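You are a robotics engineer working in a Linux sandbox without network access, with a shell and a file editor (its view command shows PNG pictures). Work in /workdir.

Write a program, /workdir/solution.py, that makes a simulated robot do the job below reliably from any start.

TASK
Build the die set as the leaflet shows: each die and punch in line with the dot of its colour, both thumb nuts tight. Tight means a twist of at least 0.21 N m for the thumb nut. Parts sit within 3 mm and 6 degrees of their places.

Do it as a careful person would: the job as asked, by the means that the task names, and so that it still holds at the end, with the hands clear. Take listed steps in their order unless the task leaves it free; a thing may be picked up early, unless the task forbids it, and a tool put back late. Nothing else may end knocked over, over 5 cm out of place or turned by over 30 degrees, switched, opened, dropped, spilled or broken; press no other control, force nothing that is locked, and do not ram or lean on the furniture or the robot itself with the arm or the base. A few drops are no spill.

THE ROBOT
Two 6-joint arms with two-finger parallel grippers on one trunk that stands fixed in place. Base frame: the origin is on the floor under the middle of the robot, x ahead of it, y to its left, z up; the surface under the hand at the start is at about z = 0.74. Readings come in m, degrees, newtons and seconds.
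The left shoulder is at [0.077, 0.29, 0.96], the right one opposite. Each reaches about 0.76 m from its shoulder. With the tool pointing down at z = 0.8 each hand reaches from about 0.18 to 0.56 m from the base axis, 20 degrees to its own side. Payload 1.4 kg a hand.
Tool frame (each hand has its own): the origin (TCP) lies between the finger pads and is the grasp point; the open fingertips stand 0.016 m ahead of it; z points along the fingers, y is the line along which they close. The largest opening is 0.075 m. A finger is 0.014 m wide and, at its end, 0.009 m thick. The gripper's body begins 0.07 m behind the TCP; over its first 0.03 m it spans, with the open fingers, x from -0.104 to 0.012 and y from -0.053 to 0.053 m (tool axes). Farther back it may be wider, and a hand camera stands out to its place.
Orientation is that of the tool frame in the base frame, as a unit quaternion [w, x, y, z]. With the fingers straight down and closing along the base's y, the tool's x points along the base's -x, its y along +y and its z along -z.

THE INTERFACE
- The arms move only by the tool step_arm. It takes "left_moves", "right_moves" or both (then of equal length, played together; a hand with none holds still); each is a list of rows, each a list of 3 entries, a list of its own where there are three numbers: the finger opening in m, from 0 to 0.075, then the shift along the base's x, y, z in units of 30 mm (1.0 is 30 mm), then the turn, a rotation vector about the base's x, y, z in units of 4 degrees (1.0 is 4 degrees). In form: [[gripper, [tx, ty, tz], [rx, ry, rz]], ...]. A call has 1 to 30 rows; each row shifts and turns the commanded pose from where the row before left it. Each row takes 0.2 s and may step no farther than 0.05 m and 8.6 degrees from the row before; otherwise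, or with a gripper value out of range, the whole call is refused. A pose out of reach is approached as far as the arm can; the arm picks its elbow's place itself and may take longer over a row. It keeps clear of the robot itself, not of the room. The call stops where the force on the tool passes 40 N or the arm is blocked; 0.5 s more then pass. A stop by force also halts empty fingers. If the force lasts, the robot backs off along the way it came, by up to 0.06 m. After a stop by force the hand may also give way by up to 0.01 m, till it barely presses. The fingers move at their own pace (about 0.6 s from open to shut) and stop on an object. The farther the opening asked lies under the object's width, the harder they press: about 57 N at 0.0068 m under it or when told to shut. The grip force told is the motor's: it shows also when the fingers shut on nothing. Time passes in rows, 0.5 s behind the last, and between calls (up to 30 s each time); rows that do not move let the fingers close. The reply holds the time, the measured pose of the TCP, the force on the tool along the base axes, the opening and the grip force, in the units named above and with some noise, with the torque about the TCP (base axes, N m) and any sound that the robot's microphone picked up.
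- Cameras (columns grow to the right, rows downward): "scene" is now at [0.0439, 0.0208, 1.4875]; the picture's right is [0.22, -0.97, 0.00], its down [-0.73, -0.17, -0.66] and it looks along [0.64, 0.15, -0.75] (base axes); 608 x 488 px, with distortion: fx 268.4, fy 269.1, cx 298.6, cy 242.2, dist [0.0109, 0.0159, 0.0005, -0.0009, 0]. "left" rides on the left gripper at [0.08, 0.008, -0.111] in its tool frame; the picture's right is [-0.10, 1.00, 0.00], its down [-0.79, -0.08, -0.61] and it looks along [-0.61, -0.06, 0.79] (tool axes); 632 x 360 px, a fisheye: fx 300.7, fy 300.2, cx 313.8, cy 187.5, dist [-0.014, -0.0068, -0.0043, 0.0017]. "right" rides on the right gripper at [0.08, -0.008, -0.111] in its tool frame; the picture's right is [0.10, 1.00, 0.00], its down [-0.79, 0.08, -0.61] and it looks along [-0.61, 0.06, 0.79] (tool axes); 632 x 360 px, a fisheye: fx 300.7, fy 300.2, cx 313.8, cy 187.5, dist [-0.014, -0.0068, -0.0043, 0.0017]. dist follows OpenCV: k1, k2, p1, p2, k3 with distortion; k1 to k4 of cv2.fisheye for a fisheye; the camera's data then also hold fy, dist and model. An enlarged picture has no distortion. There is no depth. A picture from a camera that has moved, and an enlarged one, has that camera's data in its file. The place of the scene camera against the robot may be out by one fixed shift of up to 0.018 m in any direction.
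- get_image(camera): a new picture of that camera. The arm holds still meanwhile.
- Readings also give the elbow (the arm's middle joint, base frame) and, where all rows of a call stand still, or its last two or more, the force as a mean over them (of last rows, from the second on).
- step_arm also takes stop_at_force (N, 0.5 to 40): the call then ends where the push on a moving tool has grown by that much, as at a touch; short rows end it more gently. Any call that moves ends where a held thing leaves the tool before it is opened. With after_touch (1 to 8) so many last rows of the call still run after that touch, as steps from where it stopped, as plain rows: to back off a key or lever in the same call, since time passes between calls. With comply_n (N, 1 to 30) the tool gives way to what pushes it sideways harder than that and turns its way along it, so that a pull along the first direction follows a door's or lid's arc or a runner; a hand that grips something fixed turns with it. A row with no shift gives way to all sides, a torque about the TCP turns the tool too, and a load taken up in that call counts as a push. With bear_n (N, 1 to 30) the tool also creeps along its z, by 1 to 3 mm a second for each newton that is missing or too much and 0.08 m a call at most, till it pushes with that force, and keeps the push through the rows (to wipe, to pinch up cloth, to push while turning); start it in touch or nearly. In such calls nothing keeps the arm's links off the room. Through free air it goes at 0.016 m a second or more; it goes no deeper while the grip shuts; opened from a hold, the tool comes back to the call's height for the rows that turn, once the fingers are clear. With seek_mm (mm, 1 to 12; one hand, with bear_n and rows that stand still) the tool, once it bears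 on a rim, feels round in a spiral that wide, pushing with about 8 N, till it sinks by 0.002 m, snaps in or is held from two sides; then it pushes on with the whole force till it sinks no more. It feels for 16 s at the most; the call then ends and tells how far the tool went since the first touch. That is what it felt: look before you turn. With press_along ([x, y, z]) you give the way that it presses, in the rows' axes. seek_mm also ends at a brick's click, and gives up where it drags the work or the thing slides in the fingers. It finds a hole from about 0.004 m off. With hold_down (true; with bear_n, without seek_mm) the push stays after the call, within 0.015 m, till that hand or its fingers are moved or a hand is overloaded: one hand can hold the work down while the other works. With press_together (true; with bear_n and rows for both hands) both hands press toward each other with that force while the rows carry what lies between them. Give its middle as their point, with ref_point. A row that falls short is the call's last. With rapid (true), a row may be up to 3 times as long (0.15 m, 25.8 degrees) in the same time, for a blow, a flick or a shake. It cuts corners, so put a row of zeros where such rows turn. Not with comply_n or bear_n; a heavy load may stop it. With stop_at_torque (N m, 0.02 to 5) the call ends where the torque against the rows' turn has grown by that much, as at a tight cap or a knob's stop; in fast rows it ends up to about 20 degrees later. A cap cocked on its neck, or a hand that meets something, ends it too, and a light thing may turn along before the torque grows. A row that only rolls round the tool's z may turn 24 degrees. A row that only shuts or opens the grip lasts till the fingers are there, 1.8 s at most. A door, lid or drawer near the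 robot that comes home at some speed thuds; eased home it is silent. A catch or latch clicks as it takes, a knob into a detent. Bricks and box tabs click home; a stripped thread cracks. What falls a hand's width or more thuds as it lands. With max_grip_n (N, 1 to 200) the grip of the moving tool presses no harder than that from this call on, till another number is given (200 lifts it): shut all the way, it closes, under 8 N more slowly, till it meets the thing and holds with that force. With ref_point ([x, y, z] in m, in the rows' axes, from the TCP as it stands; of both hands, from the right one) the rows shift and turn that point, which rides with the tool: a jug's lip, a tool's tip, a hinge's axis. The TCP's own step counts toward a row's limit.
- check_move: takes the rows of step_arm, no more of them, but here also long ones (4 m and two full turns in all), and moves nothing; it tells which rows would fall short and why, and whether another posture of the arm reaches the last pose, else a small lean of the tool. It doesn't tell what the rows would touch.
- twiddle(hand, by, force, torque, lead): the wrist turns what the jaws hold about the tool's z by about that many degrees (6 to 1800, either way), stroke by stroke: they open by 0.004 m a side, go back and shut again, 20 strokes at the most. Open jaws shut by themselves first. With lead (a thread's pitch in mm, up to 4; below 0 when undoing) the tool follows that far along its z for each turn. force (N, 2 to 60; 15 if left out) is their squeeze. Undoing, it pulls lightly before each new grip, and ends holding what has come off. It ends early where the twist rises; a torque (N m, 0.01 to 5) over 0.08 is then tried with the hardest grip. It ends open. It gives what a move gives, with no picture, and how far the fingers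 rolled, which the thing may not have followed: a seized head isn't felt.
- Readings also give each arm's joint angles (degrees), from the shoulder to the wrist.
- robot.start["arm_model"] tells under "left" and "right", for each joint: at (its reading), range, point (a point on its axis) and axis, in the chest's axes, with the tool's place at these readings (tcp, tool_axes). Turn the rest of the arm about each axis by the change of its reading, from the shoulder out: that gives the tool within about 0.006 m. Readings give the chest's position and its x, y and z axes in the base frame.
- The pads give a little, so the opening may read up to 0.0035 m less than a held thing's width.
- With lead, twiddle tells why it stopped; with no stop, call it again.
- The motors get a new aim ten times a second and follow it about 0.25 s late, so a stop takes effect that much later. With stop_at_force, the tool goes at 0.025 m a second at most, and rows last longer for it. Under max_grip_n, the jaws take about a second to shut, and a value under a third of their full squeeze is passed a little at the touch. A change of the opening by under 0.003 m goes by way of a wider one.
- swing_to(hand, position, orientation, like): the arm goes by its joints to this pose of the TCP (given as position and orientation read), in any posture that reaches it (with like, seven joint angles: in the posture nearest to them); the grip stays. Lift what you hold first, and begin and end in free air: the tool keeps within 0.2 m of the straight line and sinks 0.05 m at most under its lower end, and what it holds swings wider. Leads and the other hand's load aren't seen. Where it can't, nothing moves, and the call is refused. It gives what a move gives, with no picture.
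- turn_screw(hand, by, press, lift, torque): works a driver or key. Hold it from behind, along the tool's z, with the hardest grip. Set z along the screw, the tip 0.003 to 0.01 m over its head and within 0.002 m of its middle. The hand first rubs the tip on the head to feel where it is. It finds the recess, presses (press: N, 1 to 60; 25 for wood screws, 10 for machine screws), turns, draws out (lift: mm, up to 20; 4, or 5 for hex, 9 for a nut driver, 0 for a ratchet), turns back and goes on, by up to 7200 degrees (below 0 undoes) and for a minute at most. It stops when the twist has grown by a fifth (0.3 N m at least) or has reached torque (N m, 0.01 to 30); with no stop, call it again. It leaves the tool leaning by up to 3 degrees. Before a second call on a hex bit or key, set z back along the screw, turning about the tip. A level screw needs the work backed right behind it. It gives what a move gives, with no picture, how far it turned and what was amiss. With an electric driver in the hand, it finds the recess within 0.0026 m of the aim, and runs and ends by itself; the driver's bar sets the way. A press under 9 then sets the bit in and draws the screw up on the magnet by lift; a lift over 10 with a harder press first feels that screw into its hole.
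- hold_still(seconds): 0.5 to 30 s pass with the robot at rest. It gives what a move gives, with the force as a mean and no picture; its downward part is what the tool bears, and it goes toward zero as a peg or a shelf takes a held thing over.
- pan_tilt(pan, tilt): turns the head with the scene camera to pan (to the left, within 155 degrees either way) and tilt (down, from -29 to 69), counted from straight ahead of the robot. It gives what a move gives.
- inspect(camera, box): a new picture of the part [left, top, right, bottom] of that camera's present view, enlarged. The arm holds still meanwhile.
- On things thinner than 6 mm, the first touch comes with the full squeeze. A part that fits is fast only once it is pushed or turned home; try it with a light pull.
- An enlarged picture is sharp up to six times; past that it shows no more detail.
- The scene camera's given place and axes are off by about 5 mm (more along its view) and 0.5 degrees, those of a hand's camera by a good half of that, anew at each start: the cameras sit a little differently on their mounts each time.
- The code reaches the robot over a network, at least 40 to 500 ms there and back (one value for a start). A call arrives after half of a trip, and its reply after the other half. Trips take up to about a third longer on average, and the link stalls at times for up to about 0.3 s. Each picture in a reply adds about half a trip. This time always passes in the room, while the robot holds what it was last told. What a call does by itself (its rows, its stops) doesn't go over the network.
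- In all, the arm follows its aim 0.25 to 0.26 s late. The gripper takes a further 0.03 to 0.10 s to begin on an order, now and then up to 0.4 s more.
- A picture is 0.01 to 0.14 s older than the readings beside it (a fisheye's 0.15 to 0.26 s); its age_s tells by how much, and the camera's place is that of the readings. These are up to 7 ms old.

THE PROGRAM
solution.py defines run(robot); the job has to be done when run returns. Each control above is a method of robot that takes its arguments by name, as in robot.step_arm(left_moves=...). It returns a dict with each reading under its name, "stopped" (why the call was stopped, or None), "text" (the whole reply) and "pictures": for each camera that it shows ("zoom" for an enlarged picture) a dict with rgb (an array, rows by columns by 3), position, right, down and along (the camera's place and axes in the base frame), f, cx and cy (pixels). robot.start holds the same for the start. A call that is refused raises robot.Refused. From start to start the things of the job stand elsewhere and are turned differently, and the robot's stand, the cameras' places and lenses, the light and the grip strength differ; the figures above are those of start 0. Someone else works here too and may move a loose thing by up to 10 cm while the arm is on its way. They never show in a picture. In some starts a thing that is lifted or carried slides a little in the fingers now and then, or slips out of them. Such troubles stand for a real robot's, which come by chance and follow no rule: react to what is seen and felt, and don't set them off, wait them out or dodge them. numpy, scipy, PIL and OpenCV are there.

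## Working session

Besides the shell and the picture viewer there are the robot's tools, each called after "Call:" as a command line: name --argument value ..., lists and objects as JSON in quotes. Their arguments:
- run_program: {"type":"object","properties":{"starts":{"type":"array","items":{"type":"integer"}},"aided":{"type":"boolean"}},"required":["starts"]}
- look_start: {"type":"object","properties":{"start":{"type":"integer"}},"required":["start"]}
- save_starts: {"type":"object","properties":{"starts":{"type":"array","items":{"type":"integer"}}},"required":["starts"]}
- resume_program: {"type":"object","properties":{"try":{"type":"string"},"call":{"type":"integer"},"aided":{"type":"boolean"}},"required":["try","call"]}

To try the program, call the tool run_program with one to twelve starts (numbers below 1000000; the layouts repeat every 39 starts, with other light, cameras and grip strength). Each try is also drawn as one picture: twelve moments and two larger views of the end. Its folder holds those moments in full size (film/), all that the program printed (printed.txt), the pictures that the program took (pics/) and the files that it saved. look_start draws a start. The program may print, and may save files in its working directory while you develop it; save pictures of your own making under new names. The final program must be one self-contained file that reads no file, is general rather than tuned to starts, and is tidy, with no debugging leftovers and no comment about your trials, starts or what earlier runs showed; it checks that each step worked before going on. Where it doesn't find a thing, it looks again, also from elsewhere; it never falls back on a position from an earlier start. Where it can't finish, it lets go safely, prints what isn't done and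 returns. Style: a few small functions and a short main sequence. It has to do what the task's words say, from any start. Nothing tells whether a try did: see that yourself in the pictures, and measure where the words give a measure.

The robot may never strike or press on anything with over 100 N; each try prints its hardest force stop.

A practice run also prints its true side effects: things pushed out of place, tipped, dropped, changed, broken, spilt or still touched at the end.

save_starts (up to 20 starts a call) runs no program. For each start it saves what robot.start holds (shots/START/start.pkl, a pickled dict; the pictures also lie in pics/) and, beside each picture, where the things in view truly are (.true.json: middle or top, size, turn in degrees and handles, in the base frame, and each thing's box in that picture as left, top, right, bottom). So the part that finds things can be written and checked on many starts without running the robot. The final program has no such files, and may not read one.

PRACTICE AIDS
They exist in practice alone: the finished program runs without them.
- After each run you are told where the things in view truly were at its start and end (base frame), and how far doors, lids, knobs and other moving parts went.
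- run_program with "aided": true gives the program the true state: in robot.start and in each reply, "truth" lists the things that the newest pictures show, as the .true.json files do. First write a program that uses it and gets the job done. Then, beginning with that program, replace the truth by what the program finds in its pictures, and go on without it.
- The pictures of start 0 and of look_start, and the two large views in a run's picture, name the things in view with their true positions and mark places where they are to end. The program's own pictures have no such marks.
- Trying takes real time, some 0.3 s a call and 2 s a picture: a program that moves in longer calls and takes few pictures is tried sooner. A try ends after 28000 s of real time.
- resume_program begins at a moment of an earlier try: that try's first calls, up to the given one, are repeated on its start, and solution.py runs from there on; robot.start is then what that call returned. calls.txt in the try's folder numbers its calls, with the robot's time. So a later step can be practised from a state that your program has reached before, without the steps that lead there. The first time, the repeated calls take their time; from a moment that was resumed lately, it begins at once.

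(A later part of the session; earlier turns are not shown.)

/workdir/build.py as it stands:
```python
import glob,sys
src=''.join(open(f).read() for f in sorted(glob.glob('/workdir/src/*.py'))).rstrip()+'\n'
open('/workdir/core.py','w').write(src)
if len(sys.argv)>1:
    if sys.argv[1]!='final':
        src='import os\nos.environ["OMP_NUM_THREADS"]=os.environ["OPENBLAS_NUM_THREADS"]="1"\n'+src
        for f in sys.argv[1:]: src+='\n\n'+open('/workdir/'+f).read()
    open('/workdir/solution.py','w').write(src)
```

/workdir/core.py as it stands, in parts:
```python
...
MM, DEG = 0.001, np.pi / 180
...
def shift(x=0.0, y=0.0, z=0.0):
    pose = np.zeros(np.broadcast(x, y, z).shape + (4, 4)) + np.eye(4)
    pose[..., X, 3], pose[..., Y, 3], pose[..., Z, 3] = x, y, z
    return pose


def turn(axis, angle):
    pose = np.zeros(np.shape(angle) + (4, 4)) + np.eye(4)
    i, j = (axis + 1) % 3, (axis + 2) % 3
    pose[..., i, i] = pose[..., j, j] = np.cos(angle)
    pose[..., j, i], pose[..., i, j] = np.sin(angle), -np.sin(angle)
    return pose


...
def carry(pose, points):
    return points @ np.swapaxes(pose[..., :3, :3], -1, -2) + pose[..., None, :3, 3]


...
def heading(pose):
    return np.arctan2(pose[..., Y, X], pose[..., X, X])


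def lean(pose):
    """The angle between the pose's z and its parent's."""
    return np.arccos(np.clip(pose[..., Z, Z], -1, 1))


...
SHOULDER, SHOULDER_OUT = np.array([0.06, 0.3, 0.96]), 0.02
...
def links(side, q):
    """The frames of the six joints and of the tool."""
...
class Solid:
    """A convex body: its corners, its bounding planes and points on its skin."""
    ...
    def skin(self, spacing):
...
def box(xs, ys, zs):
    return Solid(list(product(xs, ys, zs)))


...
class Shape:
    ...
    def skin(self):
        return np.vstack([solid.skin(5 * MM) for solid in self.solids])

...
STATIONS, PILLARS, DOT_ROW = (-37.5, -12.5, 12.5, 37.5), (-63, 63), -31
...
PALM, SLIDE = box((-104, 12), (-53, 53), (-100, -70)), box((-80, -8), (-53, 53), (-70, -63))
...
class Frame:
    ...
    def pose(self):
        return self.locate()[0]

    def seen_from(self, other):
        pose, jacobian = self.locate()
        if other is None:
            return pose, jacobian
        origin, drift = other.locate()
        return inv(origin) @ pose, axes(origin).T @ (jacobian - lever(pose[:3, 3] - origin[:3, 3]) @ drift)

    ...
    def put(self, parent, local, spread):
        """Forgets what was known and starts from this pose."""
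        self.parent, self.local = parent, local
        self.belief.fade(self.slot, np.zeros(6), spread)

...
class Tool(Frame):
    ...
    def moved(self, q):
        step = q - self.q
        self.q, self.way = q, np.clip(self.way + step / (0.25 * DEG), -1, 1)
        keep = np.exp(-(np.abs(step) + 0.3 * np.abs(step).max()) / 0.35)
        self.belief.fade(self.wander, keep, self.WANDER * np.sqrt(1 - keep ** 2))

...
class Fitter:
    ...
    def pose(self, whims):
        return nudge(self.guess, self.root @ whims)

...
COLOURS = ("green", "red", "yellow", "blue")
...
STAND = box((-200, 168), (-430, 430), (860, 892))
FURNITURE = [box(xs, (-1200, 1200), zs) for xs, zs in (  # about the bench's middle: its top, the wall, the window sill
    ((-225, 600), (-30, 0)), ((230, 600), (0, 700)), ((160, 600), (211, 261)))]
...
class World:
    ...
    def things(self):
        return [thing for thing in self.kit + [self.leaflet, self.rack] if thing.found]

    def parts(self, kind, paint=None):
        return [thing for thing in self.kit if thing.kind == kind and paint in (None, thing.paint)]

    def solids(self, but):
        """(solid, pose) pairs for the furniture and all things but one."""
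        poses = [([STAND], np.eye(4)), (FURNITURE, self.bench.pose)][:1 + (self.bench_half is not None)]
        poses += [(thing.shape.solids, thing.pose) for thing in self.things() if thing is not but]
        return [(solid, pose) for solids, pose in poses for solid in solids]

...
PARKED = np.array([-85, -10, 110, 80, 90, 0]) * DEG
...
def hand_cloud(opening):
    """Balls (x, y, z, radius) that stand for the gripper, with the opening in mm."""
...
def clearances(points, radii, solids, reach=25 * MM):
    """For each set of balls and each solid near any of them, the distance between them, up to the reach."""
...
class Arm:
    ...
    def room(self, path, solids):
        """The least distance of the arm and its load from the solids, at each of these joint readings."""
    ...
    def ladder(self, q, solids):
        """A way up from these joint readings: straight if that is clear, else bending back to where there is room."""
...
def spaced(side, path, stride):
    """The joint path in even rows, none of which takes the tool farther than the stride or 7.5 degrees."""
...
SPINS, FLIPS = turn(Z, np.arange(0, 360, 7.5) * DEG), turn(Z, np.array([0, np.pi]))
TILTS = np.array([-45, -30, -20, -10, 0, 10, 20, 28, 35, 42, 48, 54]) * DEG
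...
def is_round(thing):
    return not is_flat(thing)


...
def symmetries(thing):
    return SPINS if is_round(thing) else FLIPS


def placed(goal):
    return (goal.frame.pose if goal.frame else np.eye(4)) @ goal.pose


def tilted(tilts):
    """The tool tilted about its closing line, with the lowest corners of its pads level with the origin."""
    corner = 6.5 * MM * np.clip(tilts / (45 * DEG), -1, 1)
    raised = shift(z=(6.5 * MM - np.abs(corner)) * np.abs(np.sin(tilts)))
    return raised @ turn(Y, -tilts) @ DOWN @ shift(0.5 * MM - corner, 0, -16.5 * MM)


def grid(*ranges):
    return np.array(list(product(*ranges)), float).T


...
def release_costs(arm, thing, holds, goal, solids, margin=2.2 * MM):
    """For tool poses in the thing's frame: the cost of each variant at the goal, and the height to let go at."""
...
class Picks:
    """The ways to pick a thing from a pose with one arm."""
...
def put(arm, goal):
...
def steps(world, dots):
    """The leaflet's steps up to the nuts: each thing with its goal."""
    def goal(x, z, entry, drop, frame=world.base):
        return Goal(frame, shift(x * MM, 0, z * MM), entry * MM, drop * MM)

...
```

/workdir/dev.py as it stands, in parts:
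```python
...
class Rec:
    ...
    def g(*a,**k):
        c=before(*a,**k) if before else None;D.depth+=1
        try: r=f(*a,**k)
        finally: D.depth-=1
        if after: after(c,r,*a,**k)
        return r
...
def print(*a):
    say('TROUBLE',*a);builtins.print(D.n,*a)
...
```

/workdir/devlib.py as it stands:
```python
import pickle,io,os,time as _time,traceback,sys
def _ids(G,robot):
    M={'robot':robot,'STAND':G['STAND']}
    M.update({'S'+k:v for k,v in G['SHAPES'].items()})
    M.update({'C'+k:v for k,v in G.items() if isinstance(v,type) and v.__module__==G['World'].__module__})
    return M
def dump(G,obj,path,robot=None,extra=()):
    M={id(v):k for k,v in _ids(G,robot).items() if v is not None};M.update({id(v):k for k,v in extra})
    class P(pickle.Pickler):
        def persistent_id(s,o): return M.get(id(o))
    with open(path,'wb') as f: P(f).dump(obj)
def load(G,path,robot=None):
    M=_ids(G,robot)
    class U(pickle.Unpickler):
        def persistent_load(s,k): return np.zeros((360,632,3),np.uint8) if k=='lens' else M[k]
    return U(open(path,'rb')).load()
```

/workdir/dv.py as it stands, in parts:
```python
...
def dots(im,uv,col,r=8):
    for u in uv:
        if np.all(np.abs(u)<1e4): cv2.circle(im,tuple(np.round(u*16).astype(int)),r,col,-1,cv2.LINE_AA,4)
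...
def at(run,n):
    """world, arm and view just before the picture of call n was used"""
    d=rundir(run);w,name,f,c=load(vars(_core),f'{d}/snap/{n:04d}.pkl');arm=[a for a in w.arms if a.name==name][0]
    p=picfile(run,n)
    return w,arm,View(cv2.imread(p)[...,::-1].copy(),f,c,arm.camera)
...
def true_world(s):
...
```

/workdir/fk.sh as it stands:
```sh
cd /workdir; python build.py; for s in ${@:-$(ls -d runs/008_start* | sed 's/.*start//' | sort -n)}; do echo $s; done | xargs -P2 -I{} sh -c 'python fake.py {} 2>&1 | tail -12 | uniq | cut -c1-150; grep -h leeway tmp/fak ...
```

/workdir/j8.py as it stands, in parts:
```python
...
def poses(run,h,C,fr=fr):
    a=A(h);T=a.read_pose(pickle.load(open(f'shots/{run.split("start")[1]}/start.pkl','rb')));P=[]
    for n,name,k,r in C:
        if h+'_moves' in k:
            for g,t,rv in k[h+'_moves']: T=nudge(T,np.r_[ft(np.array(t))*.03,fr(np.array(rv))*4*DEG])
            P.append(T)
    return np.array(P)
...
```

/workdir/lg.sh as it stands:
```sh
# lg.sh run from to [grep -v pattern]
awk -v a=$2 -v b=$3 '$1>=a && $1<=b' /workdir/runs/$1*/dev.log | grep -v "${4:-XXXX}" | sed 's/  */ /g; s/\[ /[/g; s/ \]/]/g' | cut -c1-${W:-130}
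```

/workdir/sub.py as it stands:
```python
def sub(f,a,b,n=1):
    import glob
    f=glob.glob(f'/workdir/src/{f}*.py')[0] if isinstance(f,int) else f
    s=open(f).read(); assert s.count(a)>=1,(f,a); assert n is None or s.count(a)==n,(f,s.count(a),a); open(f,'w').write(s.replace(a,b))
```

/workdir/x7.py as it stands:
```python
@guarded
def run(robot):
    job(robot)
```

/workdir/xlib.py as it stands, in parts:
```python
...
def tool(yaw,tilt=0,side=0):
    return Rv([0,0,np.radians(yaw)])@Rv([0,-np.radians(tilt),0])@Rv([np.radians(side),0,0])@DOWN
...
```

```bash
cd /workdir
python - <<'E'
from sub import sub
sub(20,"""PALM, SLIDE = box((-104, 12), (-53, 53), (-100, -70)), box((-80, -8), (-53, 53), (-70, -63))
""","""PALM = Solid([(x, side * y, z) for x, y in ((10.5, 24), (4, 36), (-13, 49.5), (-77, 49.5), (-97, 28))
              for side in (-1, 1) for z in (-100, -68 if x > -90 else -74)])
SLIDE = box((-76, -12), (-49.5, 49.5), (-70, -63))
""")
sub(60,"""    groups = [(steps[:4], 5 * MM, 0), (steps[4:], 9 * MM, 1 * MM), ([PALM, SLIDE], 9 * MM, 2 * MM)]
    balls = [[*point, radius] for solids, spacing, radius in groups for s in solids for point in s.skin(spacing)]
""","""    solids, balls = steps + [PALM, SLIDE], []
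    for solid, (spacing, radius) in zip(solids, 4 * [(4.5 * MM, 0)] + 8 * [(6.5 * MM, 0.5 * MM)]):
        points = solid.skin(spacing)
        depths = [(points @ other.planes[:, :3].T + other.planes[:, 3]).max(1) for other in solids]
        balls += [[*point, radius] for point in points[(np.array(depths) < 0.01 * MM).sum(0) == 1]]
""")
sub(70,"""SPINS, FLIPS = turn(Z, np.arange(0, 360, 7.5) * DEG), turn(Z, np.array([0, np.pi]))
""","""SPINS, FLIPS = turn(Z, np.arange(0, 360, 10) * DEG), turn(Z, np.array([0, np.pi]))
""")
sub(70,"""def symmetries(thing):
    return SPINS if is_round(thing) else FLIPS
""","""def symmetries(thing, step):
    return turn(Z, np.arange(0, 360, step if is_round(thing) else 180) * DEG)
""")
sub(70,"""    tilts, rolls = grid(range(-57, 64, 3), range(-24, 25, 6)) if finely else grid(TILTS / DEG, [0])
""","""    tilts, rolls, offsets = (grid(range(-57, 64, 3), range(-24, 25, 6), [0]) if finely else
                             grid(TILTS / DEG, [0], (0, -3.5, 3.5) if thing.kind == "die" else [0]))
""")
sub(70,"""    poses = turn(Z, (tilts + rolls) % 10 * DEG) @ shift(z=tips * MM) @ turn(X, rolls * DEG) @ tilted(tilts * DEG)
    return SPINS @ poses[:, None], (tilts / 28) ** 2 + (rolls / 7) ** 2
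""","""    poses = (turn(Z, (tilts + rolls) % 10 * DEG) @ shift(offsets * MM, 0, tips * MM) @ turn(X, rolls * DEG)
             @ tilted(tilts * DEG))
    return SPINS @ poses[:, None], (tilts / 28) ** 2 + (rolls / 7) ** 2 + np.abs(offsets) * (0.4 + (tilts / 14) ** 2)
""")
sub(70,"""def release_costs(arm, thing, holds, goal, solids, margin=2.2 * MM):
    \"\"\"For tool poses in the thing's frame: the cost of each variant at the goal, and the height to let go at.\"\"\"
    tools = placed(goal) @ symmetries(thing) @ holds[:, None]
""","""def release_costs(arm, thing, holds, goal, solids, variants, margin):
    \"\"\"For tool poses in the thing's frame: the cost of each variant at the goal, and the height to let go at.\"\"\"
    tools = placed(goal) @ variants @ holds[:, None]
""")
sub(70,"""        costs = self.costs + release_costs(self.arm, self.thing, self.holds, goal, solids)[0].min(1)
""","""        variants = symmetries(self.thing, 5 if goal.frame and solids else 10)
        costs = self.costs + release_costs(self.arm, self.thing, self.holds, goal, solids, variants, 2 * MM)[0].min(1)
""")
sub(80,"""    hold = arm.tool.seen_from(thing)[0]
    costs, heights = release_costs(arm, thing, hold[None], goal, arm.world.solids(thing), 0.3 * MM)
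""","""    hold, variants = arm.tool.seen_from(thing)[0], symmetries(thing, 2)
    costs, heights = release_costs(arm, thing, hold[None], goal, arm.world.solids(thing), variants, 0.3 * MM)
""")
sub(80,"goal.pose @ symmetries(thing)[best]","goal.pose @ variants[best]")
sub(80,"""    for colour, x in dots.items():
        yield world.parts("die", colour)[0], goal(x, 12, 12, 3)""","""    for colour, x in sorted(dots.items(), key=lambda dot: abs(dot[1])):
        yield world.parts("die", colour)[0], goal(x, 12, 12, 3)""")
E
python build.py; python - <<'E'
from dv import *
c=hand_cloud(26);print(c.shape)
import collections
w=true_world(0);base=w.base;g=w.parts('die','green')[0];B=base.pose
sol=[(s,B) for s in base.shape.solids]+[(s,B@shift(x*MM,0,.012)) for x in (12.5,) for s in g.shape.solids]
arm=w.arms[0];SP=symmetries(g,5)
for off in (0,-3.5,3.5):
  print('off',off)
  for tilt in (-10,0,10,20,28):
    H=shift(off*MM,0,14.5*MM)@tilted(np.array([tilt*DEG]))[0]
    T=B@shift(-12.5*MM,0,.012)@SP@H
    G=clearances(carry(T,c[:,:3]),c[:,3],sol[1:]).min(1)/MM
    print(f'{tilt:4d}',' '.join(f'{v:2.0f}' if v>0 else ' .' for v in G[:37]))
print('    ',' '.join(f'{a%100:2.0f}' for a in np.arange(37)*5))
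E
```

```text
(1658, 4)
off 0
 -10  .  .  .  .  .  .  .  .  .  .  .  .  .  .  .  .  .  .  .  .  .  .  .  .  .  .  .  .  .  .  .  .  .  .  .  .  .
   0  .  .  .  .  .  .  .  .  .  .  0  .  .  .  .  .  .  .  .  .  .  .  .  .  .  .  .  .  .  .  .  .  .  .  .  .  .
  10  0  0  .  .  .  .  .  .  .  .  .  .  .  .  .  .  .  .  .  .  .  .  .  .  .  .  .  .  .  .  .  .  .  .  .  .  .
  20  3  2  .  .  .  .  .  .  .  .  .  .  .  .  .  .  .  .  .  .  .  .  .  .  .  .  .  .  .  .  .  .  .  .  .  3  3
  28  .  .  .  .  .  .  .  .  .  .  .  .  .  .  .  .  .  .  .  .  .  .  .  .  .  .  .  .  .  .  .  .  .  .  .  1  1
off -3.5
 -10  .  .  .  .  .  .  .  .  .  .  .  .  .  .  .  .  .  .  .  .  .  .  .  .  .  .  .  .  .  .  .  .  .  .  .  .  .
   0  .  .  .  .  .  .  .  .  .  .  3  2  0  .  .  .  .  .  .  .  .  .  .  .  .  .  .  .  .  .  .  .  .  .  .  .  .
  10  3  0  .  .  .  .  .  .  .  .  .  .  .  .  .  .  .  .  .  .  .  .  .  .  .  .  .  .  .  .  .  .  .  .  .  .  .
  20  .  0  .  .  .  .  .  .  .  .  .  .  .  .  .  .  .  .  .  .  .  .  .  .  .  .  .  .  .  .  .  .  .  .  .  2  4
  28  .  .  .  .  .  .  .  .  .  .  .  .  .  .  .  .  .  .  .  .  .  .  .  .  .  .  .  .  .  .  .  .  .  .  0  1  1
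off 3.5
 -10  .  .  .  .  .  .  .  .  .  .  .  .  .  .  .  .  .  .  .  .  .  .  .  .  .  .  .  .  .  .  .  .  .  .  .  .  .
   0  .  .  .  .  .  .  .  .  .  .  .  .  .  .  .  .  .  .  .  .  .  .  .  .  .  .  .  .  .  .  .  .  .  .  .  .  .
  10  0  0  .  .  .  .  .  .  .  .  .  .  .  .  .  .  .  .  .  .  .  .  .  .  .  .  .  .  .  .  .  .  .  .  .  .  .
  20  4  2  .  .  .  .  .  .  .  .  .  .  .  .  .  .  .  .  .  .  .  .  .  .  .  .  .  .  .  .  .  .  .  .  .  .  0
  28  .  .  .  .  .  .  .  .  .  .  .  .  .  .  .  .  .  .  .  .  .  .  .  .  .  .  .  .  .  .  .  .  .  .  .  1  1
      0  5 10 15 20 25 30 35 40 45 50 55 60 65 70 75 80 85 90 95  0  5 10 15 20 25 30 35 40 45 50 55 60 65 70 75 80
```

```bash
cd /workdir && timeout 560 bash fk.sh 0 2 3 5 7 9 10 11 12 13 18 2>&1 | grep -v '^$'
```

```text
0 calls 564 sim 741s cpu 160s picks 19
185:1.8/5.9 194:1.4/6.3 394:0.3/15.9 
2 calls 558 sim 699s cpu 161s picks 19
3 calls 493 sim 605s cpu 48s picks 16
317:0.9/9.9 
5 calls 574 sim 733s cpu 64s picks 19
95:0.4/6.8 
7 calls 522 sim 646s cpu 80s picks 17
211:0.4/9.9 273:0.3/15.0 282:0.5/13.3 
9 calls 487 sim 622s cpu 66s picks 15
98:0.4/3.6 205:0.8/10.7 230:0.5/13.5 241:0.7/4.4 318:0.5/8.9 
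317 there is no clear way for the left arm
319 the silver punch plate cannot be reached
321 the silver punch plate cannot be reached
323 the silver punch plate cannot be reached
325 the silver punch plate cannot be reached
327 the silver punch plate cannot be reached
329 the silver punch plate cannot be reached
331 the silver punch plate cannot be reached
333 the silver punch plate cannot be reached
FAIL the silver punch plate is not in its place
10 calls 333 sim 445s cpu 44s picks 10
309:2.4/4.4 
11 calls 590 sim 757s cpu 81s picks 20
289:14.8/-2.6 298:12.5/-2.3 
12 calls 563 sim 738s cpu 62s picks 19
139:0.4/14.1 148:0.5/13.9 
FAIL the green punch is not in its place
13 calls 680 sim 820s cpu 72s picks 23
18 calls 531 sim 653s cpu 64s picks 18
```

```bash
cd /workdir && grep 'PICK\|PUT\|plan\|release' tmp/fake0/dev.log | head -28 | cut -c1-100; echo; grep 'PICK\|PUT\|plan\|release\|TROUB' tmp/fake13/dev.log | tail -12 | cut -c1-100; echo;  grep 'PICK\|PUT\|plan\|release\|TROUB' tmp/fake10/dev.log | grep -B6 -A2 "no clear"| cut -c1-100
```

```text
  19   39.5 plan cost 8.0 17.7s
  19   39.5 PICK red die right tilt 0 roll 0 [-0.3 -0.4 31. ]
  29   58.9 PUT red die None [396.7 -77.2 740. ]
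  29   58.9  release 0.0
  38   68.3 plan cost 3.9 2.2s
  38   68.3 PICK red die left tilt -10 roll 0 [-0.9  0.3 32. ]
  49   90.3 PUT red die silver base [-12.5   0.   12. ]
  49   90.3  release 0.0
  64  105.6 plan cost 11.9 11.6s
  64  105.6 PICK yellow die right tilt 0 roll 0 [-0.4 -0.3 31. ]
  75  127.8 PUT yellow die None [396.7 -77.2 740. ]
  75  127.8  release 0.0
  84  137.2 plan cost 7.9 2.0s
  84  137.2 PICK yellow die left tilt 20 roll 0 [ 0.6  3.3 32.1]
  94  156.6 PUT yellow die silver base [12.5  0.  12. ]
  94  156.6  release 0.0
 111  173.8 plan cost 7.7 2.0s
 111  173.8 PICK green die left tilt 0 roll 0 [ 0.1  0.5 31. ]
 120  184.2 PUT green die silver base [-37.5   0.   12. ]
 120  184.2  release 2.0
 137  202.0 plan cost 13.8 9.0s
 137  202.0 PICK blue die right tilt 42 roll 0 [-3.2 -6.1 30.8]
 147  221.0 PUT blue die None [397.3  12.8 740. ]
 147  221.0  release 0.0
 156  232.0 plan cost 7.9 1.9s
 156  232.0 PICK blue die left tilt 0 roll 0 [-0.2  0.5 31. ]
 166  251.0 PUT blue die silver base [37.5  0.  12. ]
 166  251.0  release 2.0

 590  729.1 plan cost 49.3 0.4s
 590  729.1 PICK green punch right tilt 20 roll 0 [ 0.6  3.3 70.6]
 599  739.5 PUT green punch silver holder [ 20. -22.   7.]
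 599  739.5  release 0.0
 620  759.2 plan cost 49.3 0.4s
 620  759.2 PICK green punch right tilt 20 roll 0 [-2.2  2.6 70.6]
 629  769.6 PUT green punch silver holder [ 20. -22.   7.]
 629  769.6  release 0.0
 650  789.3 plan cost 49.3 0.4s
 650  789.3 PICK green punch right tilt 20 roll 0 [-3.4  0.  70.6]
 659  799.7 PUT green punch silver holder [ 20. -22.   7.]
 659  799.7  release 0.0

 281  379.2 PUT purple spring silver base [63.  0. 48.]
 281  379.2  release 0.0
 308  407.1 plan cost 4.4 0.1s
 308  407.1 PICK silver punch plate left tilt 0 roll -7 [-0.5  1.6 17.9]
 317  421.1 PUT silver punch plate silver base [ 0.  0. 80.]
 317  421.1  release 0.0
 317  421.1 TROUBLE there is no clear way for the left arm
 319  424.2 TROUBLE the silver punch plate cannot be reached
 321  426.8 TROUBLE the silver punch plate cannot be reached
```

```bash
cd /workdir && grep 'PICK\|PUT\|plan\|TROUB' tmp/fake13/dev.log | grep -A12 "PICK silver" | cut -c1-100; cat > t_base.py <<'E'
from dv import *
for s in sorted(int(d.split('start')[1]) for d in glob.glob('runs/008_start*')):
    w=true_world(s);p=w.base.pose;b=inv(w.bench.pose)@p
    print(s,p[:2,3],round(heading(p)/DEG),'r',[round(norm(p[:2,3]-SHOULDER[:2]*[1,a.side]),2) for a in w.arms],'bench x',round(b[0,3]*1000),'leaflet',(inv(w.leaflet.pose)@p)[:2,3])
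E
python t_base.py
```

```text
 379  508.6 PICK silver punch plate left tilt 0 roll 7 [ 0.5  1.6 17.9]
 388  519.6 PUT silver punch plate silver base [ 0.  0. 80.]
 409  540.3 plan cost 49.3 0.7s
 409  540.3 PICK green punch right tilt 20 roll 0 [-2.6  2.2 70.6]
 419  558.9 PUT green punch silver holder [ 20. -22.   7.]
 440  578.6 plan cost 49.3 0.5s
 440  578.6 PICK green punch right tilt 20 roll 0 [-3.3 -0.6 70.6]
 449  589.0 PUT green punch silver holder [ 20. -22.   7.]
 470  608.7 plan cost 49.3 0.4s
 470  608.7 PICK green punch right tilt 20 roll 0 [-1.7 -2.9 70.6]
 479  619.1 PUT green punch silver holder [ 20. -22.   7.]
 500  638.8 plan cost 49.3 0.4s
 500  638.8 PICK green punch right tilt 20 roll 0 [ 1.2 -3.2 70.6]
0 [0.438 0.146] -70 r [np.float64(0.41), np.float64(0.58)] bench x -127 leaflet [-0.109 -0.008]
2 [0.396 0.217] 40 r [np.float64(0.35), np.float64(0.62)] bench x -117 leaflet [-0.117  0.106]
3 [0.319 0.273] -65 r [np.float64(0.26), np.float64(0.63)] bench x -95 leaflet [-0.092  0.06 ]
5 [0.396 0.294] -146 r [np.float64(0.34), np.float64(0.68)] bench x -118 leaflet [-0.117  0.084]
7 [0.359 0.298] -131 r [np.float64(0.3), np.float64(0.67)] bench x -105 leaflet [-0.104  0.037]
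9 [0.388 0.068] -84 r [np.float64(0.4), np.float64(0.49)] bench x -76 leaflet [-0.075 -0.042]
10 [0.345 0.091] 146 r [np.float64(0.35), np.float64(0.48)] bench x -121 leaflet [-0.119 -0.07 ]
11 [0.398 0.196] -64 r [np.float64(0.35), np.float64(0.6)] bench x -116 leaflet [-0.115  0.086]
12 [0.459 0.261] -89 r [np.float64(0.4), np.float64(0.69)] bench x -105 leaflet [-0.104  0.101]
13 [0.491 0.184] 97 r [np.float64(0.45), np.float64(0.65)] bench x -73 leaflet [-0.073  0.073]
16 [0.461 0.288] -91 r [np.float64(0.4), np.float64(0.71)] bench x -103 leaflet [-0.106  0.027]
18 [0.342 0.286] -109 r [np.float64(0.28), np.float64(0.65)] bench x -123 leaflet [-0.122  0.075]
```

```bash
cd /workdir && cat > t_p13.py <<'E'
from dv import *
s=int(sys.argv[1]);w=true_world(s)
for a in w.arms: a.tool.moved(PARKED)
dots=dict(zip(COLOURS,STATIONS))
print('holder',w.holder.pose[:2,3],heading(w.holder.pose)/DEG)
for t,g in steps(w,dots):
    if t.kind=='punch':
        S=w.solids(t);print(t,t.pose[:3,3])
        for arm in w.arms:
            P=Picks(arm,t,t.pose,S)
            if not len(P.costs): print(arm.name,'r',norm(t.pose[:2,3]-SHOULDER[:2]*[1,arm.side]).round(3),'no pick');continue
            c=release_costs(arm,t,P.holds,g,S,symmetries(t,5),2*MM)[0].min(1);c0=release_costs(arm,t,P.holds,g,None,symmetries(t,5),2*MM)[0].min(1)
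            print(arm.name,[(round(np.degrees(np.arcsin(-h[2,0]))),round(a,1),round(b,1),round(d,1)) for h,a,b,d in zip(P.holds,P.costs.tolist(),c.tolist(),c0.tolist())])
        break
    t.put(g.frame,g.pose,np.zeros(6))
E
python t_p13.py 13
```

```text
holder [ 0.556 -0.263] 83.64174013335341
green punch [ 0.58  -0.245  0.747]
left r 0.753 no pick
right [(20, 4.3, inf, inf), (28, 4.5, inf, inf), (35, 5.1, inf, inf), (-10, 5.4, inf, inf), (42, 5.9, inf, 0.9), (-20, 6.0, inf, inf), (48, 6.9, inf, 0.6), (54, 8.0, inf, 0.4)]
```

```bash
cd /workdir && python - <<'E'
from sub import sub
sub(70,"margin) + 2 * height / max(goal.drop, MM)","margin) + 4 * height / max(goal.drop, MM)")
sub(70,"""    if is_round(thing) and lean(thing.pose) > 60 * DEG:""","""    if thing.kind == "punch" or is_round(thing) and lean(thing.pose) > 60 * DEG:""")
sub(80,"goal(way * x, -41, 51, 4, punch_plate)","goal(way * x, -41, 51, 27, punch_plate)")
E
cat fk_hook.py; cat > fk_hook.py <<'E'
_tr0=Arm.travel
def _trv(arm,q):
    try: _tr0(arm,q)
    except Trouble:
        S=arm.world.solids(arm.held);names={id(so):f'{x}#{i}' for x in arm.world.things() for i,so in enumerate(x.shape.solids)};names.update({id(so):n for so,n in zip(FURNITURE+[STAND],['top','wall','sill','stand'])})
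        for nm,qq in(('from',arm.tool.q),('to',q)):
            L=arm.ladder(qq,S);builtins.print(nm,qq/DEG,links(arm.side,qq)[-1][:3,3]/MM,'\n room',arm.room(L,S)/MM,'\n z',links(arm.side,L)[-1][:,2,3]/MM)
        A,B=arm.ladder(arm.tool.q,S),arm.ladder(q,S);P=spaced(arm.side,np.vstack([A[-1],B[-1]]),.02)
        R=np.array([arm.room(P,[x]) for x in S]);builtins.print([(round(R[:,i].min()/MM),names[id(S[R[:,i].argmin()][0])]) for i in range(len(P))])
        sys.exit()
Arm.travel=_trv
E
python build.py; HOOK=fk_hook.py python fake.py 10
```

```text
_t0=Arm.travel
def _tv(arm,goal):
    try: _t0(arm,goal)
    except Trouble:
        w=arm.world;S=w.solids(arm.held);names={id(so):str(x) for x in w.things() for so in x.shape.solids};names.update({id(so):n for so,n in zip(FURNITURE+[STAND],['top','wall','sill','stand'])})
        for q in(arm.tool.q,goal):
            R=arm.ladder(q,S);builtins.print((links(arm.side,R)[-1][:,:3,3].T/MM).round()[[0,2]].tolist());R=spaced(arm.side,R,.012);builtins.print(arm.room(R,S)/MM)
            builtins.print([names[id(S[np.argmin([arm.room(r[None],[x])[0] for x in S])][0])] for r in R])
        builtins.print(np.array(D.lee)*[1,1000]);sys.exit()
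Arm.travel=_tv
from [-30.3  64.6  47.   62.   89.   81.6] [539.9 526.8 800.2] 
 room [23.1 23.1 23.1 23.1 23.1 23.1 23.1 23.1 23.  23.  23.  21.1 20.6 21.5 22.4 23.5 24.7 25.  25.  25.  25. ] 
 z [800.2 808.2 816.2 824.2 832.2 840.2 848.2 856.2 864.2 872.2 880.2 863.8 859.6 866.9 874.1 881.2 888.2 895.2 902.1 909.  915.7]
to [35.9 28.9 85.4 65.8 89.3  2. ] [342.2  91.  904.5] 
 room [18.2 25.  25.  25.  25.  25.  25.  25.  25.  25.  25.  25.  25.  25.  25.  25.  25.  25.  25.  25.  25. ] 
 z [ 904.5  912.5  920.5  928.5  936.5  944.5  952.5  960.5  968.5  976.5  984.5  991.9  998.6 1005.5 1012.8 1020.4 1028.5 1037.  1046.2 1056.2 1067.8]
[(25, 'stand'), (25, 'stand'), (25, 'stand'), (20, 'bench leaflet#0'), (3, 'bench leaflet#0'), (-10, 'bench leaflet#0'), (-4, 'bench leaflet#0'), (-2, 'bench leaflet#0'), (-8, 'bench leaflet#0'), (-7, 'bench leaflet#0'), (-7, 'bench leaflet#0'), (-11, 'bench leaflet#0'), (-8, 'bench leaflet#0'), (-6, 'bench leaflet#0'), (-3, 'sill'), (-2, 'sill'), (2, 'bench leaflet#0'), (5, 'bench leaflet#0'), (13, 'bench leaflet#0'), (22, 'sill'), (25, 'stand'), (25, 'stand'), (25, 'stand'), (25, 'stand'), (25, 'stand'), (25, 'stand'), (25, 'stand'), (25, 'stand'), (25, 'stand')]
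```

```bash
cd /workdir && python - <<'E'
from sub import sub
sub(60,"""        ascent, descent = self.ladder(self.tool.q, solids), self.ladder(goal, solids)
        for out, back in sorted(product(range(0, len(ascent), 5), range(0, len(descent), 5)), key=sum):""",
"""        ascent, descent = (drawn_in(self.ladder(q, solids)) for q in (self.tool.q, goal))
        for out, back in sorted(product(range(0, len(ascent), 5), range(0, len(descent), 5)), key=sum):""")
sub(60,"""def spaced(side, path, stride):""",'''def drawn_in(path):
    """The joint path, carried on till the arm is folded as when it is parked."""
    return np.vstack([path[:-1], np.linspace(path[-1], np.r_[path[-1, 0], PARKED[1:4], path[-1, 4:]], 11)])


def spaced(side, path, stride):''')
E
timeout 560 bash fk.sh 10 13 11 16 2>&1 | grep -v '^$'; grep 'PICK\|PUT\|plan\|TROUB\|release' tmp/fake13/dev.log | grep -A19 "PICK silver" | cut -c1-100
```

```text
10 calls 485 sim 630s cpu 45s picks 15
13 calls 548 sim 712s cpu 79s picks 19
343 the silver punch plate cannot be reached
345 the silver punch plate cannot be reached
FAIL the silver punch plate is not in its place
16 calls 345 sim 462s cpu 55s picks 11
11 calls 549 sim 718s cpu 90s picks 19
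292:14.0/-2.5 301:11.7/-2.3 
 380  509.0 PICK silver punch plate left tilt 0 roll 7 [ 0.5  1.6 17.9]
 389  520.0 PUT silver punch plate silver base [ 0.  0. 80.]
 389  520.0  release 0.0
 410  540.7 plan cost 15.6 0.8s
 410  540.7 PICK green punch right tilt 42 roll 0 [-6.1  3.2 69.3]
 420  559.5 PUT green punch silver punch plate [-37.5   0.  -41. ]
 420  559.5  release 27.0
 436  578.2 plan cost 15.1 0.7s
 436  578.2 PICK red punch right tilt 42 roll 0 [-6.1  3.2 69.3]
 445  590.0 PUT red punch silver punch plate [-12.5   0.  -41. ]
 445  590.0  release 9.0
 466  612.1 plan cost 14.7 0.6s
 466  612.1 PICK yellow punch right tilt 48 roll 0 [ 0.3  8.2 68.5]
 475  623.3 PUT yellow punch silver punch plate [ 12.5   0.  -41. ]
 475  623.3  release 9.0
 493  642.2 plan cost 17.1 0.6s
 493  642.2 PICK blue punch right tilt 54 roll 0 [ 4.3  8.8 67.6]
 502  653.8 PUT blue punch silver punch plate [ 37.5   0.  -41. ]
 502  653.8  release 9.0
 520  673.9 plan cost 2.7 0.2s
```

```bash
cd /workdir && python build.py dev.py x7.py
```

```text
(no output)
```

Call:
run_program --starts '[3,9,13]' --aided true

```text
start 3: the program ran to its end; ended at 527 s after 406 calls; force stops 0; side effects: ds holder is still touched; picture: runs/027_start3/film.png
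truly, at the start (base frame, m): die set base middle [0.319, 0.273, 0.804], turned -65.0 degrees; green die middle [0.279, -0.067, 0.752], turned 142.0 degrees; green punch middle [0.39, -0.103, 0.777], turned -100.0 degrees; red die middle [0.353, -0.056, 0.798], turned -100.0 degrees; red punch middle [0.376, -0.182, 0.777], turned -100.0 degrees; yellow die middle [0.333, -0.174, 0.798], turned -100.0 degrees; yellow punch middle [0.396, -0.064, 0.777], turned -100.0 degrees; blue die middle [0.262, -0.213, 0.752], turned -152.0 degrees; blue punch middle [0.383, -0.142, 0.777], turned -100.0 degrees; black stripper plate middle [0.367, 0.618, 0.756], turned -96.0 degrees; silver punch plate middle [0.442, 0.611, 0.757], turned -96.0 degrees; orange top plate middle [0.258, 0.529, 0.752], turned 119.0 degrees; bronze spacer middle [0.275, -0.015, 0.748], turned 86.0 degrees; purple spring middle [0.284, 0.057, 0.756], turned -159.0 degrees; bronze spacer middle [0.258, -0.112, 0.748], turned 165.0 degrees; purple spring middle [0.344, 0.082, 0.756], turned 30.0 degrees
truly, at the end (base frame, m): die set base middle [0.319, 0.273, 0.804], turned -65.0 degrees; green die middle [0.303, 0.307, 0.764], turned -133.0 degrees; green punch middle [0.39, -0.103, 0.777], turned -100.0 degrees; red die middle [0.314, 0.284, 0.764], turned 61.0 degrees; red punch middle [0.376, -0.182, 0.777], turned -100.0 degrees; yellow die middle [0.324, 0.262, 0.764], turned 10.0 degrees; yellow punch middle [0.396, -0.064, 0.777], turned -100.0 degrees; blue die middle [0.335, 0.239, 0.764], turned 93.0 degrees; blue punch middle [0.383, -0.142, 0.777], turned -100.0 degrees; black stripper plate middle [0.319, 0.273, 0.784], turned 115.0 degrees; silver punch plate middle [0.455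, 0.624, 0.825], turned -96.0 degrees; orange top plate middle [0.258, 0.529, 0.752], turned 119.0 degrees; bronze spacer middle [0.345, 0.216, 0.772], turned 145.0 degrees; purple spring middle [0.345, 0.216, 0.804], turned -90.0 degrees; bronze spacer middle [0.292, 0.33, 0.772], turned -88.0 degrees; purple spring middle [0.292, 0.33, 0.804], turned 110.0 degrees
73 the yellow die is not seen in the hand
390 the left arm is held up
392 the left arm is held up
394 the left arm is held up
396 the silver punch plate cannot be reached
398 the silver punch plate cannot be reached
400 the silver punch plate cannot be reached
402 the left arm is held up
404 the left arm is held up
406 the left arm is held up
EXC 406 Trouble('the silver punch plate is not in its place')
cpu 96

start 9: the program ran to its end; ended at 477 s after 323 calls; force stops 3, the hardest at 40 N; side effects: ds stripper is still touched; picture: runs/027_start9/film.png
truly, at the start (base frame, m): die set base middle [0.388, 0.068, 0.804], turned -84.0 degrees; green die middle [0.311, -0.382, 0.752], turned 158.0 degrees; green punch middle [0.475, -0.188, 0.777], turned -91.0 degrees; red die middle [0.432, -0.147, 0.798], turned -91.0 degrees; red punch middle [0.474, -0.268, 0.777], turned -91.0 degrees; yellow die middle [0.43, -0.267, 0.798], turned -91.0 degrees; yellow punch middle [0.476, -0.148, 0.777], turned -91.0 degrees; blue die middle [0.352, -0.241, 0.752], turned -159.0 degrees; blue punch middle [0.474, -0.228, 0.777], turned -91.0 degrees; black stripper plate middle [0.468, 0.456, 0.756], turned -102.0 degrees; silver punch plate middle [0.542, 0.44, 0.757], turned -102.0 degrees; orange top plate middle [0.317, 0.265, 0.746], turned -107.0 degrees; bronze spacer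 middle [0.296, 0.116, 0.748], turned 34.0 degrees; purple spring middle [0.634, -0.305, 0.756], turned 144.0 degrees; bronze spacer middle [0.374, -0.078, 0.748], turned 132.0 degrees; purple spring middle [0.309, -0.245, 0.756], turned 19.0 degrees
truly, at the end (base frame, m): die set base middle [0.388, 0.068, 0.804], turned -84.0 degrees; green die middle [0.384, 0.105, 0.764], turned 124.0 degrees; green punch middle [0.475, -0.188, 0.777], turned -91.0 degrees; red die middle [0.386, 0.08, 0.764], turned 111.0 degrees; red punch middle [0.474, -0.268, 0.777], turned -91.0 degrees; yellow die middle [0.389, 0.055, 0.764], turned 50.0 degrees; yellow punch middle [0.476, -0.148, 0.777], turned -91.0 degrees; blue die middle [0.392, 0.03, 0.764], turned -123.0 degrees; blue punch middle [0.474, -0.228, 0.777], turned -91.0 degrees; black stripper plate middle [0.484, -0.004, 0.863], turned 96.0 degrees; silver punch plate middle [0.542, 0.44, 0.757], turned -102.0 degrees; orange top plate middle [0.317, 0.265, 0.746], turned -107.0 degrees; bronze spacer middle [0.381, 0.13, 0.772], turned -165.0 degrees; purple spring middle [0.634, -0.305, 0.756], turned 144.0 degrees; bronze spacer middle [0.395, 0.005, 0.772], turned -94.0 degrees; purple spring middle [0.309, -0.245, 0.756], turned 19.0 degrees
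83 the yellow die is not seen in the hand
242 the silver base is not where it was
307 the left arm is held up
309 the black stripper plate cannot be reached
311 the black stripper plate cannot be reached
313 the black stripper plate cannot be reached
315 the left arm is held up
317 the left arm is held up
319 the left arm stopped in row 6 (left hand): the force on the tool passed its limit at 40 N (the readings are from after the stop); the commanded pose is now the measured one
321 the left arm stopped in row 5 (left hand): the force on the tool passed its limit at 40 N (the readings are from after the stop); the commanded pose is now the measured one
323 the left arm stopped in row 6 (left hand): the force on the tool passed its limit at 40 N (the readings are from after the stop); the commanded pose is now the measured one
EXC 323 Trouble('the black stripper plate is not in its place')
cpu 78

start 13: the program ran to its end; ended at 937 s after 573 calls; force stops 0; side effects: ds holder is still touched; picture: runs/027_start13/film.png
truly, at the start (base frame, m): die set base middle [0.491, 0.184, 0.804], turned 97.0 degrees; green die middle [0.377, -0.227, 0.752], turned -106.0 degrees; green punch middle [0.58, -0.245, 0.777], turned -96.0 degrees; red die middle [0.541, -0.2, 0.798], turned -96.0 degrees; red punch middle [0.571, -0.325, 0.777], turned -96.0 degrees; yellow die middle [0.527, -0.32, 0.798], turned -96.0 degrees; yellow punch middle [0.584, -0.205, 0.777], turned -96.0 degrees; blue die middle [0.452, -0.423, 0.752], turned -103.0 degrees; blue punch middle [0.575, -0.285, 0.777], turned -96.0 degrees; black stripper plate middle [0.488, 0.429, 0.756], turned -77.0 degrees; silver punch plate middle [0.561, 0.447, 0.757],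 turned -77.0 degrees; orange top plate middle [0.385, 0.447, 0.758], turned 95.0 degrees; bronze spacer middle [0.391, 0.164, 0.748], turned -172.0 degrees; purple spring middle [0.423, -0.254, 0.756], turned 111.0 degrees; bronze spacer middle [0.376, 0.106, 0.748], turned -146.0 degrees; purple spring middle [0.544, -0.405, 0.756], turned -111.0 degrees
truly, at the end (base frame, m): die set base middle [0.491, 0.184, 0.804], turned 97.0 degrees; green die middle [0.496, 0.147, 0.764], turned -167.0 degrees; green punch middle [0.58, -0.245, 0.777], turned -96.0 degrees; red die middle [0.493, 0.171, 0.764], turned -64.0 degrees; red punch middle [0.571, -0.325, 0.777], turned -96.0 degrees; yellow die middle [0.49, 0.196, 0.764], turned -126.0 degrees; yellow punch middle [0.584, -0.205, 0.777], turned -96.0 degrees; blue die middle [0.487, 0.221, 0.764], turned 164.0 degrees; blue punch middle [0.575, -0.285, 0.777], turned -96.0 degrees; black stripper plate middle [0.491, 0.184, 0.784], turned 97.0 degrees; silver punch plate middle [0.584, 0.184, 0.905], turned 96.0 degrees; orange top plate middle [0.385, 0.447, 0.758], turned 95.0 degrees; bronze spacer middle [0.499, 0.121, 0.772], turned 169.0 degrees; purple spring middle [0.498, 0.122, 0.804], turned -33.0 degrees; bronze spacer middle [0.484, 0.247, 0.772], turned -16.0 degrees; purple spring middle [0.484, 0.246, 0.804], turned 155.0 degrees
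103 the yellow die is not where it was
369 the right arm is held up
557 the left arm is held up
559 the silver punch plate cannot be reached
561 the silver punch plate cannot be reached
563 the silver punch plate cannot be reached
565 the left arm is held up
567 the left arm is held up
569 the silver punch plate cannot be reached
571 the silver punch plate cannot be reached
573 the silver punch plate cannot be reached
EXC 573 Trouble('the silver punch plate is not in its place')
cpu 142
```

```bash
cd /workdir; W=150 bash lg.sh 027_start3 376 394 'see\|MISS'; echo; W=150 bash lg.sh 027_start9 293 319 'see\|MISS'
```

```text
 376 487.8 grip 28.4 -> 27.9 0.0
 377 490.0 slide 80.0 miss [0.2 0.1 -1.8 -0.1 -0.2 0.] F [-1.2, -0.2, -2.1]
 378 490.0 result purple spring [-0. -0.2 0.1] L0.5
 378 490.0 CHECKPOINT 378
 378 490.0 plan cost 1.7 0.1s
 378 490.0 PICK silver punch plate left tilt 10 roll 0 [-1.9 0. 18.8]
 379 496.4 travel left [-41.3 56.2 61.4 52.2 97.6 45.3] miss [-0.2 -1.2 0.1 -0.5 -0. 0.3]
 381 497.8 slide 6.0 miss [1.3 1.5 -1. 0.2 -0.3 -0.1] F [4.2, 3.8, -0.8]
 382 499.0 slide 6.3 miss [-0.6 -1.5 -3.1 -0.4 0.3 -0.2] F [0.0, -0.1, 1.8]
 384 500.5 slide 17.8 miss [-0.1 -0.6 -2.5 -0.3 0.2 -0.1] F [1.2, 0.4, 2.4]
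 386 501.8 slide 2.7 miss [0.8 0.9 -1.7 -0. -0.1 -0.1] F [-6.2, -5.1, 0.7]
 387 502.8 slide 2.0 miss [-1.6 -1.7 -0.5 -0.2 0.1 0.1] F [-0.3, -0.6, 0.2]
 388 503.8 slide 2.4 miss [-0.4 -0.1 0.7 -0. -0. -0.1] F [3.7, 3.0, -1.5]
 389 505.2 grip 0.0 -> 42.0 52.4
 390 506.6 TROUBLE the left arm is held up
 391 507.4 grip 0.0 -> 42.0 53.1
 392 509.1 TROUBLE the left arm is held up
 393 509.8 grip 0.0 -> 42.0 52.8
 394 511.2 TROUBLE the left arm is held up

 293 433.1 slide 74.0 miss [-0.4 -0.2 0.4 0. 0.1 -0.] F [-0.3, -0.1, -2.6]
 294 433.1 result bronze spacer [0.3 0.3 -0.] L0.3
 294 433.1 CHECKPOINT 294
 294 433.1 plan cost 3.9 0.2s
 294 433.1 PICK black stripper plate left tilt 10 roll 0 [13.1 0. 17.8]
 295 438.8 travel left [-24.9 43.6 85.7 40.8 98.9 54.4] miss [-0.3 -0.4 0.5 -0. 0.4 -0.6]
 297 440.4 slide 3.0 miss [1.3 0.8 2.2 0.2 -0.2 -0.] F [5.0, 1.7, -0.8]
 298 441.6 slide 10.2 miss [2.1 1.3 0.4 0.3 -0.5 -0.] F [-2.8, -1.0, 1.3]
 300 443.0 slide 2.5 miss [0.2 0.8 -0.6 0.2 -0.2 0.2] F [1.8, 0.6, -1.9]
 301 444.2 slide 13.8 miss [-2.5 -0.7 -3.3 -0.2 0.5 0.] F [1.8, -0.5, 2.7]
 303 445.6 slide 5.3 miss [-0.5 0.6 0.2 -0.1 0.3 0.] F [-0.6, -0.2, 2.1]
 304 446.6 grip 0.0 -> 41.9 58.9
 305 448.2 slide 30.0 miss [5.9 3. 11.5 0.7 -1.6 0.] F [1.7, 0.3, -5.9]
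 306 448.2 hold [-1.6 -0. 0.6 -0.3 -0.1 -0.]
 306 448.2 PUT black stripper plate silver base [0. 0. 40.]
 306 448.2 release 0.0
 307 456.1 TROUBLE the left arm is held up
 308 456.9 grip 0.0 -> 41.9 59.5
 309 458.4 TROUBLE the black stripper plate cannot be reached
 310 459.5 grip 0.0 -> 41.9 59.2
 311 460.9 TROUBLE the black stripper plate cannot be reached
 312 462.1 grip 0.0 -> 41.9 59.0
 313 463.5 TROUBLE the black stripper plate cannot be reached
 314 464.6 grip 0.0 -> 41.9 58.8
 315 466.2 TROUBLE the left arm is held up
 316 467.0 grip 0.0 -> 41.9 59.7
 317 469.4 TROUBLE the left arm is held up
 318 470.2 grip 0.0 -> 41.9 59.5
 319 472.0 !! step_arm stopped in row 6 (left hand): the force on the tool passed its limit at 40 N (the readings are from after the stop); the comman
 319 472.0 TROUBLE the left arm stopped in row 6 (left hand): the force on the tool passed its limit at 40 N (the readings are from after the stop); t
```

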